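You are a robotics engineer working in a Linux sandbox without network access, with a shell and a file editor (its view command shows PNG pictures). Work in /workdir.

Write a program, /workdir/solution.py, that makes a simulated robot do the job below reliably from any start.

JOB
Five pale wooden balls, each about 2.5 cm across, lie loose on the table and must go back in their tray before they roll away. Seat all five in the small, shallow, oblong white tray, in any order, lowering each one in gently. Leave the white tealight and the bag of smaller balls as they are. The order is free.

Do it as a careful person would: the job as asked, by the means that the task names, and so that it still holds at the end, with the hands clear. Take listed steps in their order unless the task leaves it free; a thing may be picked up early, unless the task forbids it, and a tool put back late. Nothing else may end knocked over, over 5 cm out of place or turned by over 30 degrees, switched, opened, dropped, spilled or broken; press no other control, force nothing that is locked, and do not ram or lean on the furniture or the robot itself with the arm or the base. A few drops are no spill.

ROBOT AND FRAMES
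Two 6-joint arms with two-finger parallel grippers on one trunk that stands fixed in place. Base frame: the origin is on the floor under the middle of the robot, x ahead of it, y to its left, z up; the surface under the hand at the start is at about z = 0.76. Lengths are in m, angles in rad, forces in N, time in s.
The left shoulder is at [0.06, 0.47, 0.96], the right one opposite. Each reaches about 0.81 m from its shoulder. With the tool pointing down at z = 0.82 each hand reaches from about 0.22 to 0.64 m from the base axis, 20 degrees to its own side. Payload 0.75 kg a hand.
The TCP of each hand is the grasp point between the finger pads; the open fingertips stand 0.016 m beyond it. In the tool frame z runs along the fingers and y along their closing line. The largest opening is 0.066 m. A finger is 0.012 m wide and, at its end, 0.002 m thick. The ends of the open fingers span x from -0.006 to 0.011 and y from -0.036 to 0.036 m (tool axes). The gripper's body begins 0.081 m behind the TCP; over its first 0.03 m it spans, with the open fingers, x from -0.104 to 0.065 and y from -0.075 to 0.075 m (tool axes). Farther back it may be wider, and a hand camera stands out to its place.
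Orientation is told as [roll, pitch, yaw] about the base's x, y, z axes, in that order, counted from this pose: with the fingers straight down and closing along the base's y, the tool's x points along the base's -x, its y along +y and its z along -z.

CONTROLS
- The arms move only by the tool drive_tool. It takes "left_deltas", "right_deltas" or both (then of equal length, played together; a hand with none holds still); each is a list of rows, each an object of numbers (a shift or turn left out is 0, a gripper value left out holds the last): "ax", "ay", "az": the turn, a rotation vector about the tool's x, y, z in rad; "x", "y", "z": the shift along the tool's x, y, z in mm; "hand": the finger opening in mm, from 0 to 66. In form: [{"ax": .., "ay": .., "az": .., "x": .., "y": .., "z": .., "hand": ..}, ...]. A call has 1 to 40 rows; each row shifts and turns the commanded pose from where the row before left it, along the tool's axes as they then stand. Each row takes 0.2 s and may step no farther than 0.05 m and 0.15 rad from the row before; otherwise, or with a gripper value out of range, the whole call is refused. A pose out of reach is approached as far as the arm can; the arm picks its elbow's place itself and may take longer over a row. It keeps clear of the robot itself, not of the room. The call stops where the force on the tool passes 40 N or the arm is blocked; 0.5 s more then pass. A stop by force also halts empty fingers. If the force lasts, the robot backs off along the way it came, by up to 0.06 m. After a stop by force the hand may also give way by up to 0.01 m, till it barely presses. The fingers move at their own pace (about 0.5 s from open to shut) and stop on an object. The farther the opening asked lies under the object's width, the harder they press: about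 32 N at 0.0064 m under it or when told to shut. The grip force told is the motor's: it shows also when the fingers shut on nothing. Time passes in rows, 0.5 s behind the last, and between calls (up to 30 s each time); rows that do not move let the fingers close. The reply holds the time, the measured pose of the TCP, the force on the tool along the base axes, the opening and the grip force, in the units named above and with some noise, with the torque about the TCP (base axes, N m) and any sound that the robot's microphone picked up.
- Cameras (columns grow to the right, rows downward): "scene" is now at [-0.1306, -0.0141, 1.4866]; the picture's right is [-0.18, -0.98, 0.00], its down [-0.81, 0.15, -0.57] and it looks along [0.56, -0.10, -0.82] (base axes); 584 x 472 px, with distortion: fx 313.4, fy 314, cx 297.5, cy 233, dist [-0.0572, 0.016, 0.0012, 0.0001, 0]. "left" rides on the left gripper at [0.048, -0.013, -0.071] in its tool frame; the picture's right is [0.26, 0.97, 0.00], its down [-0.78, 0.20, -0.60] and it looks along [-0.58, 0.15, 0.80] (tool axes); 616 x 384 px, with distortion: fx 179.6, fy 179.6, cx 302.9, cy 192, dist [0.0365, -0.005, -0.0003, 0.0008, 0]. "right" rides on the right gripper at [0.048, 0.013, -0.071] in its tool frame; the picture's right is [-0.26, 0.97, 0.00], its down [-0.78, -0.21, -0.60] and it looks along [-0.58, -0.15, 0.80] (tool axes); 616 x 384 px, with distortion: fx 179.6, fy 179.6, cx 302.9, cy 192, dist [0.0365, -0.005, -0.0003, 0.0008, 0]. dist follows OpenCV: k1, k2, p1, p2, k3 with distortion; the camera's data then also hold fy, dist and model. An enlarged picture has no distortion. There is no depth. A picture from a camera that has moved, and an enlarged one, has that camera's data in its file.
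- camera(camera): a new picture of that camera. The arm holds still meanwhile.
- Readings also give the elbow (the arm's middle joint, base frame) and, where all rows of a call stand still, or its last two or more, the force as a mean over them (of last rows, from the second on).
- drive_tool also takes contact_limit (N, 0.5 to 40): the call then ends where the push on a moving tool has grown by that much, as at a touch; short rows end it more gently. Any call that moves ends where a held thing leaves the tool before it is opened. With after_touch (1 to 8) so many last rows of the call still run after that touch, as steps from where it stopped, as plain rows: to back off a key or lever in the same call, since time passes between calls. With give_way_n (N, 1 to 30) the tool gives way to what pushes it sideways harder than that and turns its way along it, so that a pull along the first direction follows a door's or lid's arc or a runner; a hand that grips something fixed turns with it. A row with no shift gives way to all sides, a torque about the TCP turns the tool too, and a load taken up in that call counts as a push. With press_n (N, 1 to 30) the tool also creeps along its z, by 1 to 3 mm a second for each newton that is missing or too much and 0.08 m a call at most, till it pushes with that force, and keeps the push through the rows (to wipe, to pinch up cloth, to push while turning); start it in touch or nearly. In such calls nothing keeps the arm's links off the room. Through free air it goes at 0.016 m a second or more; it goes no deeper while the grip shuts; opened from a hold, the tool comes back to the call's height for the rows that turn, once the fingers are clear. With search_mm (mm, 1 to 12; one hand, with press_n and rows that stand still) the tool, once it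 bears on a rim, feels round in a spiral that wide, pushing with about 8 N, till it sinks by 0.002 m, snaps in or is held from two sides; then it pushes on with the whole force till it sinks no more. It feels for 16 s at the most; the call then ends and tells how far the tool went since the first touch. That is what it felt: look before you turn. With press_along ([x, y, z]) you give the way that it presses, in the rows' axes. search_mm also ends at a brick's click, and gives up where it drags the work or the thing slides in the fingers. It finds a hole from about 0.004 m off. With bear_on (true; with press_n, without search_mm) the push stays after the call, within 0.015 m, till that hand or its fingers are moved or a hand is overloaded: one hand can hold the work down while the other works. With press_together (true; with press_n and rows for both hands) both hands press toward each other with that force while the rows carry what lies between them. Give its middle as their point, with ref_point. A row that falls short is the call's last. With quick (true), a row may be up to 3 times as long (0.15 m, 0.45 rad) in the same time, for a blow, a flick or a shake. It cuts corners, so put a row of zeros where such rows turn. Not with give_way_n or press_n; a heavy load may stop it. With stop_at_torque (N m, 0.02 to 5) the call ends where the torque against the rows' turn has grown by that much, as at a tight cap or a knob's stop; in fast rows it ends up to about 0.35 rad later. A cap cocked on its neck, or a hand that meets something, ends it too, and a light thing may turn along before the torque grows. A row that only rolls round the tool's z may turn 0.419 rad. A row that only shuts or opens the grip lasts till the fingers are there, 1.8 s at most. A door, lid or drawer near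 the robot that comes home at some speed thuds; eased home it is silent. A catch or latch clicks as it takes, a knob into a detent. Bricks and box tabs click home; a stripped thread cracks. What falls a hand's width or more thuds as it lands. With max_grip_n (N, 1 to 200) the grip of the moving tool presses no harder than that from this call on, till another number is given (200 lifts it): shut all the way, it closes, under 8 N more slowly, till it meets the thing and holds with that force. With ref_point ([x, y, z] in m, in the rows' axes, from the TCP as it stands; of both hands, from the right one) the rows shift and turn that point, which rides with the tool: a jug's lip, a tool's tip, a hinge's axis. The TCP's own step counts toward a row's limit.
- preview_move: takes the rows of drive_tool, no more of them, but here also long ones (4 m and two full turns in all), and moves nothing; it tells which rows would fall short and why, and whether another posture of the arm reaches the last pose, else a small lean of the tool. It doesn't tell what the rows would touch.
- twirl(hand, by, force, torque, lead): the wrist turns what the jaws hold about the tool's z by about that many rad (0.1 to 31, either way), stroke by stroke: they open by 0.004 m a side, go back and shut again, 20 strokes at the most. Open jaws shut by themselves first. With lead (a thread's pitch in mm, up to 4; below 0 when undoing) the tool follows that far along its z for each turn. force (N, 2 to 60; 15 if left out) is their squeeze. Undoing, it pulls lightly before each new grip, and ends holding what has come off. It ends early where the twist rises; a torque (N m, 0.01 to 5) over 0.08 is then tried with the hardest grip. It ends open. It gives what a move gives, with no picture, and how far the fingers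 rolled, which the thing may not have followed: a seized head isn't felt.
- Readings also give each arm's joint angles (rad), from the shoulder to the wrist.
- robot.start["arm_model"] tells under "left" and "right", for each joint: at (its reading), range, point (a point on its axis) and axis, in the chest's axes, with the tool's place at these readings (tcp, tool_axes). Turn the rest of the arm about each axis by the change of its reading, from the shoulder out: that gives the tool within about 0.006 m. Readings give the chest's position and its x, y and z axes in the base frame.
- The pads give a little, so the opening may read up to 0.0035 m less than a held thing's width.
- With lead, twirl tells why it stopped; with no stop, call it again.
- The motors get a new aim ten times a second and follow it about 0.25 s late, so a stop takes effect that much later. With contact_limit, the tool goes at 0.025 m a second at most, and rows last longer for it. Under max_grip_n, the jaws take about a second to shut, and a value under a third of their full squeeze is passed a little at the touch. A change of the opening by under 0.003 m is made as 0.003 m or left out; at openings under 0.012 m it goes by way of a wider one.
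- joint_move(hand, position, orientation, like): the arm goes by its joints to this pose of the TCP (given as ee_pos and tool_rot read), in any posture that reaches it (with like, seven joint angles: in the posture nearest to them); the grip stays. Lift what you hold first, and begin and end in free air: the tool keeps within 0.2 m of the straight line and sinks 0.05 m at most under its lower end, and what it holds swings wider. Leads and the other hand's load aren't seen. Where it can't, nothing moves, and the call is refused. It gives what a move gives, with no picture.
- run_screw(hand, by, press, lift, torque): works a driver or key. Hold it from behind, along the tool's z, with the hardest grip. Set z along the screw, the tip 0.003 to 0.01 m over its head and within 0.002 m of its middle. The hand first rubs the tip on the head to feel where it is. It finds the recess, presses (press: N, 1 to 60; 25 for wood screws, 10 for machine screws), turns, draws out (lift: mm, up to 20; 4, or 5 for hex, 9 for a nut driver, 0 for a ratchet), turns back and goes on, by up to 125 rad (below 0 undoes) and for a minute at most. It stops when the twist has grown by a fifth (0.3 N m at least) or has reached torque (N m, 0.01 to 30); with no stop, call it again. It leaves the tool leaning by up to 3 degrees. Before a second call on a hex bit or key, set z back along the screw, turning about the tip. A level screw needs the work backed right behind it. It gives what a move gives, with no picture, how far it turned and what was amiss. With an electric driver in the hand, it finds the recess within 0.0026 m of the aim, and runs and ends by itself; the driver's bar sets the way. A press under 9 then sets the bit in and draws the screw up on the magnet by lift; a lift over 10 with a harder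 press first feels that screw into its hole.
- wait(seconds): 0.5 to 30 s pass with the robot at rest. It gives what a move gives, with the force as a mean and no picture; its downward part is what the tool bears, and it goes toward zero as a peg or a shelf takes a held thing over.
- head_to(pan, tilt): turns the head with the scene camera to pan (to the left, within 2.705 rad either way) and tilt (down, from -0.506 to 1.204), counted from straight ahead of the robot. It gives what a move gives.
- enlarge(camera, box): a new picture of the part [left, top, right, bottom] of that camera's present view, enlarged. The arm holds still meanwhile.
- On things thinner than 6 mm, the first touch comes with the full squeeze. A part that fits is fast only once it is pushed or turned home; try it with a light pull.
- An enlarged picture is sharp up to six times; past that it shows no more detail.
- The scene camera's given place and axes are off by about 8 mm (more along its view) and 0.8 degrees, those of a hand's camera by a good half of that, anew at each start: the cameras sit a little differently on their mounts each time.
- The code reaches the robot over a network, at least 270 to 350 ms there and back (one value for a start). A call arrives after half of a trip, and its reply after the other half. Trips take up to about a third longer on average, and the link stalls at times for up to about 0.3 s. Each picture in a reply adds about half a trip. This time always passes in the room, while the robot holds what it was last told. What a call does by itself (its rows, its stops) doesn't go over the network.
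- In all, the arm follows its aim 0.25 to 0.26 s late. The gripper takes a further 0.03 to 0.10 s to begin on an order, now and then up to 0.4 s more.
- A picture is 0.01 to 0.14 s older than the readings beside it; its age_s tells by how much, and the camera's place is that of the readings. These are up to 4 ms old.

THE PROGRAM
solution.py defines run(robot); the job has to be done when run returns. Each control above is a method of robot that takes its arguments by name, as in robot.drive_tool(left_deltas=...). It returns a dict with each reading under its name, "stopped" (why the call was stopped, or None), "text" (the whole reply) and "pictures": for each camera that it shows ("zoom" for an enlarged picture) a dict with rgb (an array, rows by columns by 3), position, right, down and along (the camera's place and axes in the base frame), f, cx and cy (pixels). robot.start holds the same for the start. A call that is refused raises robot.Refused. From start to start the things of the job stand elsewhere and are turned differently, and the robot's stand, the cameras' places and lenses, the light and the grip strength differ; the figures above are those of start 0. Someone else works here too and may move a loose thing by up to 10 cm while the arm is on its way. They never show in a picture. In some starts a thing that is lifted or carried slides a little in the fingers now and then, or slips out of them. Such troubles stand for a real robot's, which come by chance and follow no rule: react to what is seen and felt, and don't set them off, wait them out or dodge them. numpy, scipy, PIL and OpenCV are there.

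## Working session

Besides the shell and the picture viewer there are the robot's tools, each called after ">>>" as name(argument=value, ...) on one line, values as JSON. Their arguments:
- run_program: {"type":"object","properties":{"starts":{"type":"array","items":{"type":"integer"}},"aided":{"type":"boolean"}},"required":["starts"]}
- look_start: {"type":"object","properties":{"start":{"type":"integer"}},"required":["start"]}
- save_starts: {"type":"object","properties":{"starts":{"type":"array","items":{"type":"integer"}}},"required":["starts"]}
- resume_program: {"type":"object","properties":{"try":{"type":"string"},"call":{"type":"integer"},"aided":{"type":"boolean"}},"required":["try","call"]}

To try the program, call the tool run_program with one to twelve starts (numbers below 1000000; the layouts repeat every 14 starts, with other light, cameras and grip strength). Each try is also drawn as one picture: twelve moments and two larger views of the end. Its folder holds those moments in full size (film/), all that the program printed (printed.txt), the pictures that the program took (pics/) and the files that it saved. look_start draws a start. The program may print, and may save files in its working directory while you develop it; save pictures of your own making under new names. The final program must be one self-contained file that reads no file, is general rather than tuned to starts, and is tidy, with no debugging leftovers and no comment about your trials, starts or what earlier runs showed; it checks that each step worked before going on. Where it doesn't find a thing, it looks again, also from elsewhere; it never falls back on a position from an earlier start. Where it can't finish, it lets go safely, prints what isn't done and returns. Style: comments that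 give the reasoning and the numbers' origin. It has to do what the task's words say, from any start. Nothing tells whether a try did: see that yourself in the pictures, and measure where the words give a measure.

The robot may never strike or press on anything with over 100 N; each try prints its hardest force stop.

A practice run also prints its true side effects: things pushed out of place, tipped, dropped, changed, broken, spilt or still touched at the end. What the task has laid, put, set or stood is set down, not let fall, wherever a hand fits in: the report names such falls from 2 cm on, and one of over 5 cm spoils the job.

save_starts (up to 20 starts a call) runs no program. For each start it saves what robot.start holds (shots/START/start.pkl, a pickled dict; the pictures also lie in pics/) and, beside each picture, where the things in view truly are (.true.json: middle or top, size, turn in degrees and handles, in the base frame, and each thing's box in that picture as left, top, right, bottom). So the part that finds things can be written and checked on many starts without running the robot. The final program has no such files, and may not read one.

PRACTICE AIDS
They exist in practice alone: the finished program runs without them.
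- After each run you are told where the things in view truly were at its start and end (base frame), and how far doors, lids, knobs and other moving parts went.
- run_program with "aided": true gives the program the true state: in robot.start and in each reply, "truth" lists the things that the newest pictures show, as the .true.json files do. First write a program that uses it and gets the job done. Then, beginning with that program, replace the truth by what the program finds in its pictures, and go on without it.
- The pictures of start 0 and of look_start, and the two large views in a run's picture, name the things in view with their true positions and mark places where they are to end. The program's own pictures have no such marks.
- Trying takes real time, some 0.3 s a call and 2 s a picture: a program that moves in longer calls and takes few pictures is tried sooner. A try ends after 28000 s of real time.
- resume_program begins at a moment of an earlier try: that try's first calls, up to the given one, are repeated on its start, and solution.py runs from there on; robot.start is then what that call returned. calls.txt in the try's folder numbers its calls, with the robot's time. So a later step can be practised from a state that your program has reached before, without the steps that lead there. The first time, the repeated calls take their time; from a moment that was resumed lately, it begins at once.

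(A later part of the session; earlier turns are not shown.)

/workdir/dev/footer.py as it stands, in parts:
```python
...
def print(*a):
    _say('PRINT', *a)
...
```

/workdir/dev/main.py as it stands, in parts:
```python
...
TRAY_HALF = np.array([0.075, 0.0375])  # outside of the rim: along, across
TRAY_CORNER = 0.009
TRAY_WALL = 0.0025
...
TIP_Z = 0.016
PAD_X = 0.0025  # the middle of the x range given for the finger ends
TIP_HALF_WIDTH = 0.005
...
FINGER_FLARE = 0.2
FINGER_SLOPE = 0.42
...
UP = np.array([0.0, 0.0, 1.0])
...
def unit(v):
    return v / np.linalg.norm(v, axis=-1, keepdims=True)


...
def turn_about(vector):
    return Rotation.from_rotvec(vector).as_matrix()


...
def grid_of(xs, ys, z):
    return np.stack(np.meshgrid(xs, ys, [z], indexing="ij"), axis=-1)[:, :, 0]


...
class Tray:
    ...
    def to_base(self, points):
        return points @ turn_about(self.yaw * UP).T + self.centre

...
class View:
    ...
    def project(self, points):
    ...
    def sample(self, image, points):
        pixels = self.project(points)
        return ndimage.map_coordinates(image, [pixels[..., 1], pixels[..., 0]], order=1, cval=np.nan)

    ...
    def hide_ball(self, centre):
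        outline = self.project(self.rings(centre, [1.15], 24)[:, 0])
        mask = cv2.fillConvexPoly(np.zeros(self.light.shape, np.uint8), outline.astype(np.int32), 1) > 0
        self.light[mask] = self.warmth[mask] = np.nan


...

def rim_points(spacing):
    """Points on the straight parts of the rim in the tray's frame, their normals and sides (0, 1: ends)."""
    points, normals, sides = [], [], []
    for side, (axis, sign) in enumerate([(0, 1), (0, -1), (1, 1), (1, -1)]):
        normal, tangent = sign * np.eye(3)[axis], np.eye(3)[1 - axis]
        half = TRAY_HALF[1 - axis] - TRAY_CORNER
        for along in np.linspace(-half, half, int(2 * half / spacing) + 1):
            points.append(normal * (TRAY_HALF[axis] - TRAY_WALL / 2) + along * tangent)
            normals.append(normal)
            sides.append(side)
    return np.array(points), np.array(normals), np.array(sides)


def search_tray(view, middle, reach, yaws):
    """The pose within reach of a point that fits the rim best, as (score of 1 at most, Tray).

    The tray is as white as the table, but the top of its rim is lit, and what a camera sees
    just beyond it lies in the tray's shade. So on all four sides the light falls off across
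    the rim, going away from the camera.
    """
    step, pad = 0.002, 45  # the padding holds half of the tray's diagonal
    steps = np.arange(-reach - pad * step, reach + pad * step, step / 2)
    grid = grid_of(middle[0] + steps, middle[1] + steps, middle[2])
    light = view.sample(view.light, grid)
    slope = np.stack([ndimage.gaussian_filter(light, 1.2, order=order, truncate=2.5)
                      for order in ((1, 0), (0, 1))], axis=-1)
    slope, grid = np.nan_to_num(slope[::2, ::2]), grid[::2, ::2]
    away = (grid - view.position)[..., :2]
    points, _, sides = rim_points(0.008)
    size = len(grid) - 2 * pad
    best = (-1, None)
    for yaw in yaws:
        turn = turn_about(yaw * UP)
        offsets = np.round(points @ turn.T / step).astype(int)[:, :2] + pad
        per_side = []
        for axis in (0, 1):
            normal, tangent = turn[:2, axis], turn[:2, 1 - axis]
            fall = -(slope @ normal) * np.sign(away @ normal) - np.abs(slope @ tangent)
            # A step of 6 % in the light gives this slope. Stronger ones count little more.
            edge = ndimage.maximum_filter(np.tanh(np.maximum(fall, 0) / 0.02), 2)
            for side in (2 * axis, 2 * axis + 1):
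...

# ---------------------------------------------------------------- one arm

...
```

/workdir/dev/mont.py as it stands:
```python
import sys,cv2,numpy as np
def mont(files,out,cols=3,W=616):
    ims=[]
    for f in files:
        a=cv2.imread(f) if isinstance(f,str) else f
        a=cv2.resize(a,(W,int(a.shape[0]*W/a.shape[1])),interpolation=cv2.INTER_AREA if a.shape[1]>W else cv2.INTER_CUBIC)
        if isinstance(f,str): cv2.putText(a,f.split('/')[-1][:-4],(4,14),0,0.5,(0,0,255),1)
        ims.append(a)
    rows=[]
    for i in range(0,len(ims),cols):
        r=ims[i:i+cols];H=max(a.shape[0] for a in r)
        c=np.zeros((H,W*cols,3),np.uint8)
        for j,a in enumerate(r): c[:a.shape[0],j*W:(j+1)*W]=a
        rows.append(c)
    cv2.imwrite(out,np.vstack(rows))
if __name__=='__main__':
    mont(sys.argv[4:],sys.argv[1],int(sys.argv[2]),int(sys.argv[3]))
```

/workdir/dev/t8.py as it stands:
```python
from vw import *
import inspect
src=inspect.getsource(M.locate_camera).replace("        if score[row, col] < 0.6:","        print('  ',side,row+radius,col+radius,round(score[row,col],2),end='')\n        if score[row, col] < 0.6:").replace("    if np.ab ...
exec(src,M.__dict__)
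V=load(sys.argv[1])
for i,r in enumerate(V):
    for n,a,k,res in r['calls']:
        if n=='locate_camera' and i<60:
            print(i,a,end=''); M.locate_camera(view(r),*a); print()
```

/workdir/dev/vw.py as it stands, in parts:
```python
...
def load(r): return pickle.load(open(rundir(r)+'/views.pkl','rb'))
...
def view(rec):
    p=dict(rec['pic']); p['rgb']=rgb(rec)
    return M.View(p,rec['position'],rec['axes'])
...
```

View /workdir/tmp.png

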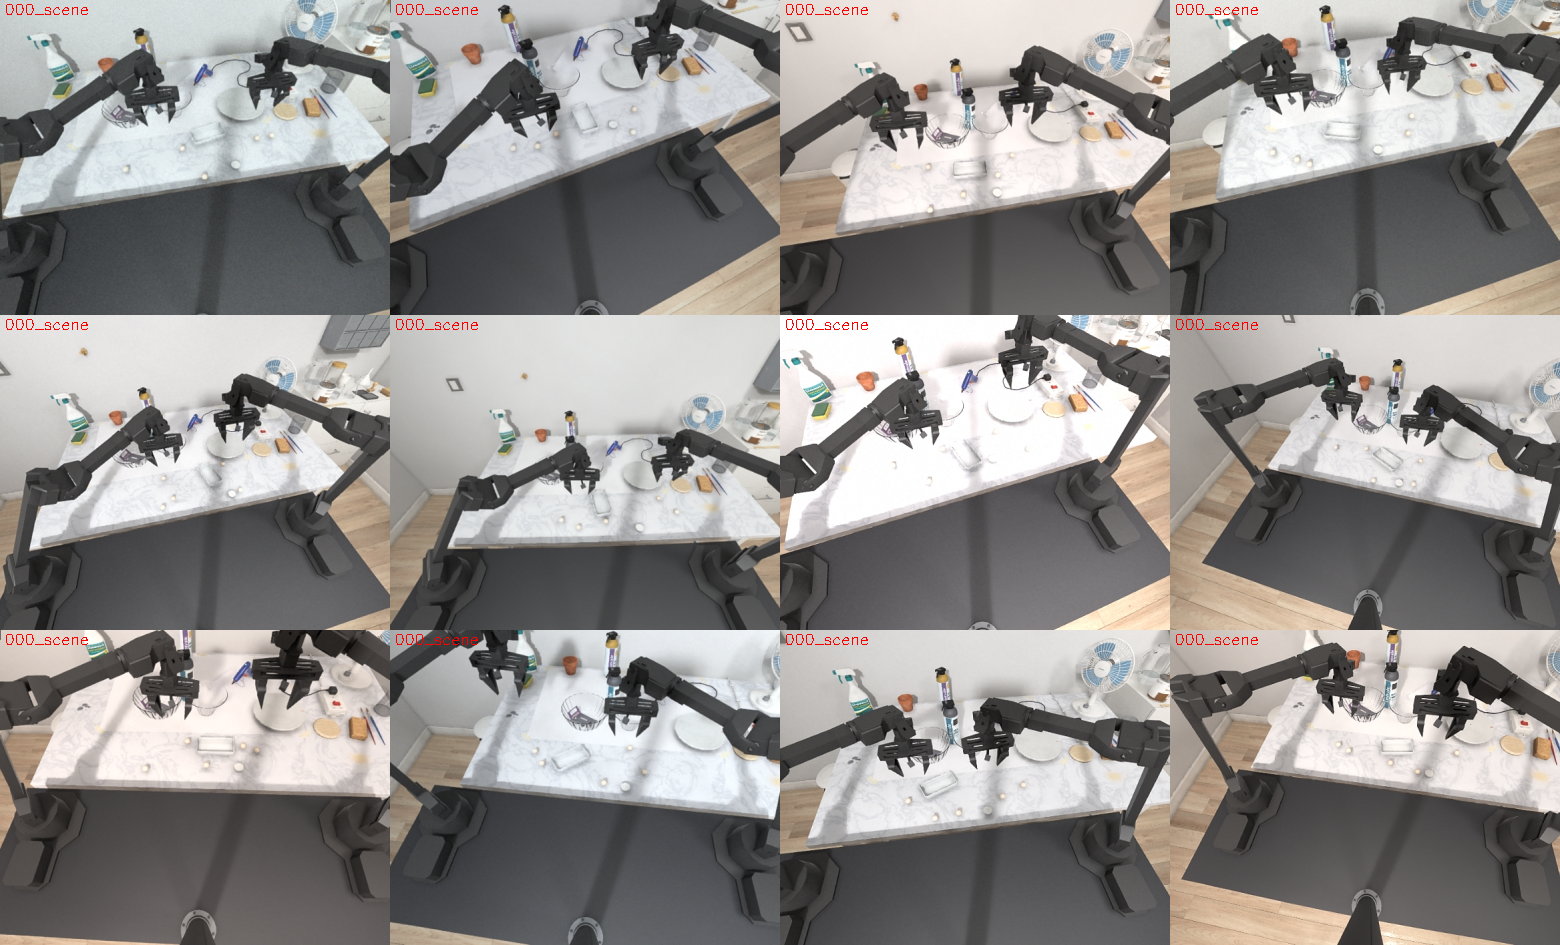

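```bash
cd /workdir/dev && cp main.py main_v1.py && python3 - <<'EOF'
s=open('main.py').read()
a=s.index('def rim_points(spacing):'); b=s.index('# ---------------------------------------------------------------- one arm')
new='''def rim_points(spacing):
    """Points on the straight parts of the rim in the tray's frame, their normals and sides (0, 1: ends)."""
    points, normals, sides = [], [], []
    for side, (axis, sign) in enumerate([(0, 1), (0, -1), (1, 1), (1, -1)]):
        normal, tangent = sign * np.eye(3)[axis], np.eye(3)[1 - axis]
        half = TRAY_HALF[1 - axis] - TRAY_CORNER
        for along in np.linspace(-half, half, int(2 * half / spacing) + 1):
            points.append(normal * (TRAY_HALF[axis] - TRAY_WALL / 2) + along * tangent)
            normals.append(normal)
            sides.append(side)
    return np.array(points), np.array(normals), np.array(sides)


def rim_evidence(inner, top, outer, seen_from_outside):
    """How much the light at three points across a wall speaks for a rim, from -1 to 1.

    The tray is as white as the table, but the top of its rim is lit, while the wall shades
    one side of itself or both. A wall seen from outside has another such edge at its foot,
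    so there only the shade within the tray counts. A step of 20 % is clear evidence.
    """
    over_outer = np.where(seen_from_outside, np.minimum(top - outer, 0), top - outer)
    return np.tanh((top - inner + over_outer) / 0.2)


def search_tray(view, middle, reach, yaws):
    """The pose within reach of a point that fits the rim best, as (score of 1 at most, Tray)."""
    step = 0.0015
    pad = int(np.linalg.norm(TRAY_HALF) / step) + 1
    steps = np.arange(-reach - pad * step, reach + pad * step, step)
    grid = grid_of(middle[0] + steps, middle[1] + steps, middle[2])
    light = view.sample(view.light, grid).astype(np.float32)
    points, _, sides = rim_points(0.008)
    size = len(grid) - 2 * pad
    best = (-1, None)
    for yaw in yaws:
        turn = turn_about(yaw * UP)
        offsets = np.round(points @ turn.T / step).astype(int)[:, :2] + pad
        per_side = []
        for axis, normal in enumerate(turn.T[:2]):
            di, dj = normal[:2] * TRAY_WALL / step
            behind, ahead = (cv2.warpAffine(light, np.array([[1, 0, k * dj], [0, 1, k * di]]), light.shape)
                             for k in (1, -1))
            to_camera = (view.position - grid) @ normal
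            for side, found in enumerate([rim_evidence(behind, light, ahead, to_camera > 0),
                                          rim_evidence(ahead, light, behind, to_camera < 0)], 2 * axis):
                found = np.nan_to_num(found)
                per_side.append(np.mean([found[i:i + size, j:j + size] for i, j in offsets[sides == side]], axis=0))
        # The maximum gives each side a cell of play. The roots favour four fair sides over
        # two perfect ones, such as a sheet's corner.
        per_side = ndimage.maximum_filter(per_side, (1, 2, 2))
        score = np.sqrt(np.maximum(per_side, 0) + 0.02).mean(axis=0) ** 2
        i, j = np.unravel_index(score.argmax(), score.shape)
        if score[i, j] > best[0]:
            best = (score[i, j], Tray(grid[i + pad, j + pad], yaw))
    return best


def refine_tray(view, tray, play):
    """Fit the rim closely. Returns the Tray and, for each side, the evidence at its seen points.

    play is how far x, y, z and yaw are expected to be off; it holds what the view leaves open.
    """
    points, normals, sides = rim_points(0.004)

    def posed(change):
        shift = change * play
        return Tray(tray.centre + shift[:3], tray.yaw + shift[3])

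    def evidence(change, gap):
        trial = posed(change)
        rim, outward = trial.to_base(points), normals @ turn_about(trial.yaw * UP).T
        light = view.sample(view.light, np.stack([rim - gap * outward, rim, rim + gap * outward]))
        return rim_evidence(*light, np.sum(outward * (view.position - rim), axis=1) > 0)

    change = np.zeros(4)
    for gap in (2 * TRAY_WALL, TRAY_WALL):
        change = minimize(lambda c: c @ c - np.nansum(evidence(c, gap)), change, method="Nelder-Mead",
                          options=dict(initial_simplex=np.vstack([change, change + 0.4 * np.eye(4)]),
                                       xatol=0.02, fatol=0.05)).x
    found = evidence(change, TRAY_WALL)
    return posed(change), [found[(sides == side) & np.isfinite(found)] for side in range(4)]


def locate_camera(view, opening):
    """A hand camera's true place from a view of its fingertips, all in tool axes. None if unclear.

    The camera's axes are good to half a degree, but its place can be over a centimetre off.
    Two corners a known opening apart give four equations for the three coordinates.
    """
    corners = np.array([[PAD_X + TIP_HALF_WIDTH, side * opening / 2, TIP_Z] for side in (-1, 1)])
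    # 0 on a finger, whether black or shiny, and 1 on the table, whether in sun or shade.
    light = np.clip((view.raw_light - np.percentile(view.raw_light, 80) + 0.9) / 0.5, 0, 1)
    radius = int(0.05 * view.f[0])  # half the width of a finger's end
    offsets = np.stack(np.meshgrid(*[np.arange(-radius, radius + 1.0)] * 2), axis=-1)
    reach = np.linalg.norm(offsets, axis=-1)
    disc = (reach > 2) & (reach <= radius)
    found = []
    for side, corner in zip((-1, 1), corners):
        # Look for a dark wedge between the finger's outer edge and its end, with light all
        # round it: the darkest of six sectors counts, or any straight edge would do.
        edges = [unit(view.project(corner + 0.001 * np.array(way)) - view.project(corner))
                 for way in ([FINGER_FLARE, side * FINGER_SLOPE, -1], [-1, 0, 0])]
        inward = unit(edges[0] + edges[1])
        half = np.arccos(inward @ edges[0])
        angle = np.arctan2(offsets @ [-inward[1], inward[0]], offsets @ inward)
        inside = disc & (np.abs(angle) < half - 0.15)
        sector = np.digitize(angle % (2 * np.pi), np.linspace(half + 0.2, 2 * np.pi - half - 0.2, 7))
        means = [cv2.filter2D(light, -1, mask / mask.sum())[radius:-radius, radius:-radius]
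                 for mask in [inside] + [disc & (sector == k) for k in range(1, 7)]]
        score = (np.min(means[1:], axis=0) + np.mean(means[1:], axis=0)) / 2 - means[0]
        row, col = np.unravel_index(score.argmax(), score.shape)
        if score[row, col] < 0.5:
            return None
        patch = np.exp(view.raw_light[row:row + 2 * radius + 1, col:col + 2 * radius + 1])
        dark = patch < (np.median(patch[inside]) + np.percentile(patch[disc & ~inside], 30)) / 2
        labels, _ = ndimage.label(dark)
        finger = offsets[labels == np.bincount(labels[inside & dark], minlength=1).argmax()]
        # The corner is the wedge's farthest point up and toward the other finger.
        out = finger @ unit(np.array([-side * 0.8, -1.0]))
        found.append(finger[out > out.max() - 0.8].mean(axis=0) + [col + radius, row + radius])
    fit = least_squares(lambda shift: (view.project(corners - shift) - found).ravel(), np.zeros(3))
    if np.abs(fit.fun).max() > 0.008 * view.f[0] or np.linalg.norm(fit.x) > 0.035:
        return None
    return view.position + fit.x


'''
s=s[:a]+new+s[b:]
open('main.py','w').write(s)
EOF
sed -i 's/if score\[row, col\] < 0.6:/if score[row, col] < 0.5:/g' t8.py; sed -i 's/< 0.6:/< 0.5:/g' t8.py; python3 t8.py 007_start5
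cat > t10.py <<'EOF'
from vw import *
import time
V=load(sys.argv[1])
nh=0
for i,r in enumerate(V):
    for n,a,k,res in r['calls']:
        if n=='search_tray':
            head=r['stack'][-2]=='survey'
            if head:
                nh+=1
                if nh>4 and nh<len([1 for x in V if x['stack'][-2]=='survey'])*0.8-4: continue
            elif i%3: continue
            v=view(r)
            for n2,a2,_,_ in r['calls']:
                if n2=='hide_ball': v.hide_ball(*a2)
            t0=time.time(); sc,t=M.search_tray(v,*a); dt=time.time()-t0
            t2,ev=M.refine_tray(v,t,[0.004,0.004,0 if head else .002,0.03])
            T=r['truth']['ball tray']
            print(i,'head' if head else 'hand','old %.2f new %.2f'%(res[0],sc),'err',((t2.centre-T[0]-[0,0,.012])*1000).round(1),'%.1f'%((np.degrees(t2.yaw)-T[1]+90)%180-90),'moved',((t2.centre-t.centre)*1000).round(1),[(len(x),round(float(x.mean()),2) if len(x) else 0) for x in ev],'%.1fs'%dt)
EOF
python3 t10.py 007_start5
```

```text
8 [0.066]   -1 138 156 1.0   1 211 459 1.0  found [[155.0, 139.5], [458.0, 212.5]] res [ 0. -0. -0.  0.] lim 3.5 [-0.1635  0.4894  2.8945]
9 [0.044]   -1 150 210 0.99   1 199 412 0.97  found [[210.0, 152.5], [412.0, 201.5]] res [-0.   0.1  0.  -0.2] lim 3.5 [-0.2575  0.5372  3.0471]
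10 [0.0551]   -1 145 184 1.0   1 205 436 0.99  found [[182.6, 146.2], [435.0, 207.5]] res [-0.1  0.2  0.1 -0.2] lim 3.5 [-0.0768  0.5131  2.8468]
16 [0.066]   -1 239 539 0.84   1 211 459 1.0  found [[534.0, 239.5], [458.0, 212.5]] res [-38.  -13.5  38.   13.5] lim 3.5 [ 1.6621e+08 -2.2187e+08 -3.3482e+08]
17 [0.044]   -1 151 210 0.95   1 200 413 1.0  found [[209.0, 152.5], [412.3, 201.3]] res [ 0.  -0.1 -0.   0.1] lim 3.5 [-0.4903  0.6719  3.5309]
18 [0.0551]   -1 240 545 0.8   1 205 436 1.0  found [[538.8, 240.2], [435.2, 207.0]] res [-51.8 -16.6  51.8  16.6] lim 3.5 [ 1.1421e+08 -1.4641e+08 -2.3044e+08]
24 [0.066]   -1 138 156 0.99   1 213 456 0.81  found [[154.6, 139.2], [458.0, 212.5]] res [-0.   0.1  0.  -0.1] lim 3.5 [-0.2346  0.5488  2.9922]
25 [0.044]   -1 150 210 0.97   1 200 413 1.0  found [[210.0, 152.5], [412.3, 201.3]] res [-0.  0.  0. -0.] lim 3.5 [-0.3367  0.5224  3.156 ]
26 [0.0551]   -1 144 184 0.99   1 205 436 1.0  found [[182.4, 145.8], [435.2, 207.0]] res [-0.   0.1  0.  -0.1] lim 3.5 [-0.2142  0.5431  2.9225]
32 [0.066]   -1 216 139 1.0   1 147 422 1.0  found [[139.8, 218.0], [421.8, 148.0]] res [-0.2 -0.9  0.2  0.8] lim 3.6 [ 1.7728  7.5439 -1.7658]
33 [0.044]   -1 206 182 1.0   1 158 372 0.96  found [[182.4, 207.8], [371.0, 160.5]] res [-0.2 -0.8  0.2  0.8] lim 3.6 [ 1.5835  7.4714 -1.2689]
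34 [0.0551]   -1 211 161 1.0   1 153 396 0.97  found [[160.4, 212.8], [396.3, 154.3]] res [-0.2 -0.7  0.2  0.6] lim 3.6 [ 1.648   7.5402 -1.4969]
40 [0.066]   -1 216 139 1.0   1 147 421 0.99  found [[160.7, 233.3], [421.3, 148.3]] res [ -2.7 -11.3   2.5  10.3] lim 3.6 [ 6.5532  6.6714 -6.7006]
41 [0.044]   -1 206 182 1.0   1 159 376 0.75  found [[182.7, 207.3], [370.3, 159.3]] res [-0.3 -1.3  0.3  1.2] lim 3.6 [ 1.5889  7.547  -1.7215]
42 [0.0551]   -1 211 161 1.0   1 152 397 0.95  found [[160.8, 213.2], [396.0, 154.5]] res [-0.2 -0.9  0.2  0.8] lim 3.6 [ 1.8168  7.5919 -1.7208]
48 [0.066]   -1 157 562 0.78   1 147 422 1.0  found [[583.0, 171.5], [422.4, 148.2]] res [-80.3 -11.6  80.3  11.6] lim 3.6 [ 3.1716e+08 -1.9273e+08 -5.8008e+08]
49 [0.044]   -1 204 183 0.94   1 158 372 0.95  found [[182.4, 207.8], [371.0, 160.5]] res [-0.2 -0.8  0.2  0.8] lim 3.6 [ 1.5835  7.4714 -1.2689]
50 [0.0551]   -1 157 466 0.73   1 153 396 0.97  found [[487.2, 170.0], [396.3, 154.3]] res [-45.5  -7.8  45.5   7.8] lim 3.6 [ 1.6305e+08 -6.0204e+07 -3.1636e+08]
56 [0.066]   -1 138 156 1.0   1 211 459 1.0  found [[155.0, 139.5], [458.0, 212.5]] res [ 0. -0. -0.  0.] lim 3.5 [-0.1635  0.4894  2.8945]
57 [0.044]   -1 150 210 0.99   1 199 412 0.99  found [[210.7, 152.3], [412.0, 201.5]] res [-0.1  0.3  0.1 -0.3] lim 3.5 [-0.1755  0.4422  2.7989]
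58 [0.0551]   -1 145 184 1.0   1 205 436 0.98  found [[182.6, 146.2], [435.0, 207.5]] res [-0.1  0.2  0.1 -0.2] lim 3.5 [-0.0768  0.5131  2.8468]
3 head old 0.39 new 0.17 err [124.  233.9   0. ] 61.0 moved [-0.5 -0.6  0. ] [(15, -0.01), (15, 0.57), (25, -0.05), (29, 0.15)] 0.6s
4 head old 1.01 new 0.87 err [2.6 0.5 0. ] -0.7 moved [-0.4 -1.   0. ] [(15, 0.96), (15, 0.94), (34, 0.91), (34, 0.85)] 0.6s
5 head old 1.01 new 0.82 err [2.6 0.5 0. ] -0.6 moved [-0.4 -1.5  0. ] [(15, 0.96), (15, 0.93), (34, 0.91), (34, 0.85)] 0.6s
6 head old 0.59 new 0.20 err [  52.3 -551.1    0. ] -10.9 moved [-1.7 -2.1  0. ] [(15, 0.32), (15, 0.15), (34, 0.08), (34, 0.16)] 0.6s
72 hand old 0.32 new 0.41 err [ 1.5  6.6 -3.7] -1.1 moved [-1.7  2.   0.1] [(15, -0.49), (8, 0.12), (16, 0.98), (23, 0.78)] 0.0s
168 hand old 0.32 new 0.44 err [ 2.3  2.7 -3.8] -0.2 moved [-1.  -0.7  0.2] [(12, 0.99), (9, 0.2), (15, 0.99), (22, 0.8)] 0.0s
195 hand old 0.29 new 0.30 err [ 5.2  3.6 -4.6] 2.2 moved [-1.2  0.2 -1.5] [(12, 0.98), (10, -0.02), (14, 0.99), (21, 0.79)] 0.0s
201 hand old 0.29 new 0.32 err [ 3.7  3.4 -1.9] 1.0 moved [-1.1 -0.   1.2] [(11, 0.99), (10, 0.13), (14, 0.99), (22, 0.77)] 0.0s
207 hand old 0.29 new 0.35 err [ 4.1  3.3 -2.2] 1.5 moved [-2.   0.1  0.9] [(13, 0.99), (10, 0.12), (13, 0.99), (22, 0.77)] 0.0s
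276 hand old 0.31 new 0.39 err [ 2.3  2.7 -3.6] -0.5 moved [-0.8 -0.6  0.6] [(10, 0.99), (9, 0.18), (16, 1.0), (23, 0.79)] 0.0s
294 hand old 0.28 new 0.32 err [ 3.5  3.1 -2.4] 0.9 moved [ 0.4 -0.2  1.2] [(11, 0.99), (10, 0.18), (14, 0.99), (21, 0.78)] 0.0s
300 hand old 0.29 new 0.38 err [ 3.   3.  -3.2] 1.0 moved [-1.6 -0.3  0.4] [(11, 0.98), (10, 0.15), (14, 0.99), (21, 0.79)] 0.0s
306 hand old 0.32 new 0.30 err [ 3.7  3.6 -2.7] 0.8 moved [-0.9  0.3  0.9] [(10, 0.99), (10, 0.01), (15, 0.99), (23, 0.81)] 0.0s
324 hand old 0.29 new 0.34 err [ 3.   4.2 -3.2] 0.2 moved [-0.2 -0.6  0.2] [(10, 0.99), (10, 0.2), (14, 0.99), (22, 0.77)] 0.0s
330 hand old 0.30 new 0.35 err [ 3.2  4.4 -2.9] 0.5 moved [-1.5  1.1  0.5] [(11, 0.93), (10, 0.08), (14, 0.99), (22, 0.78)] 0.0s
372 hand old 0.29 new 0.37 err [ 3.9  3.7 -2.2] 0.5 moved [-0.8 -0.5  1.1] [(13, 0.98), (8, 0.14), (13, 0.99), (22, 0.79)] 0.0s
405 hand old 0.28 new 0.32 err [ 4.5  3.8 -2.7] 1.1 moved [-2.2  0.4  0.9] [(13, 0.97), (10, 0.06), (12, 0.99), (23, 0.79)] 0.0s
435 hand old 0.32 new 0.30 err [ 6.2  4.1 -2.2] -0.6 moved [-1.9 -0.2  0.8] [(11, 0.99), (0, 0), (24, 0.99), (12, 0.46)] 0.0s
497 head old 0.58 new 0.20 err [  64.3 -567.     0. ] -11.0 moved [-1.7 -2.   0. ] [(15, 0.32), (15, 0.14), (34, 0.07), (34, 0.16)] 0.6s
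500 head old 0.43 new 0.18 err [140.4 224.9   0. ] 52.4 moved [-2.1  0.4  0. ] [(15, -0.02), (15, 0.51), (29, -0.04), (31, 0.2)] 0.6s
501 head old 0.69 new 0.65 err [3.1 0.3 0. ] -0.4 moved [-1.4 -0.2  0. ] [(8, 0.96), (15, 0.96), (33, 0.93), (34, 0.87)] 0.6s
502 head old 0.71 new 0.73 err [3.2 0.4 0. ] -0.4 moved [ 0.2 -0.6  0. ] [(7, 0.91), (15, 0.92), (33, 0.93), (34, 0.87)] 0.6s
503 head old 0.59 new 0.20 err [  64.4 -567.1    0. ] -10.7 moved [-1.6 -2.1  0. ] [(15, 0.33), (15, 0.12), (34, 0.08), (34, 0.16)] 0.6s
```

```bash
cd /workdir/dev && python3 vw.py 007_start5 16 40 48 72 n
```

```text
(no output)
```

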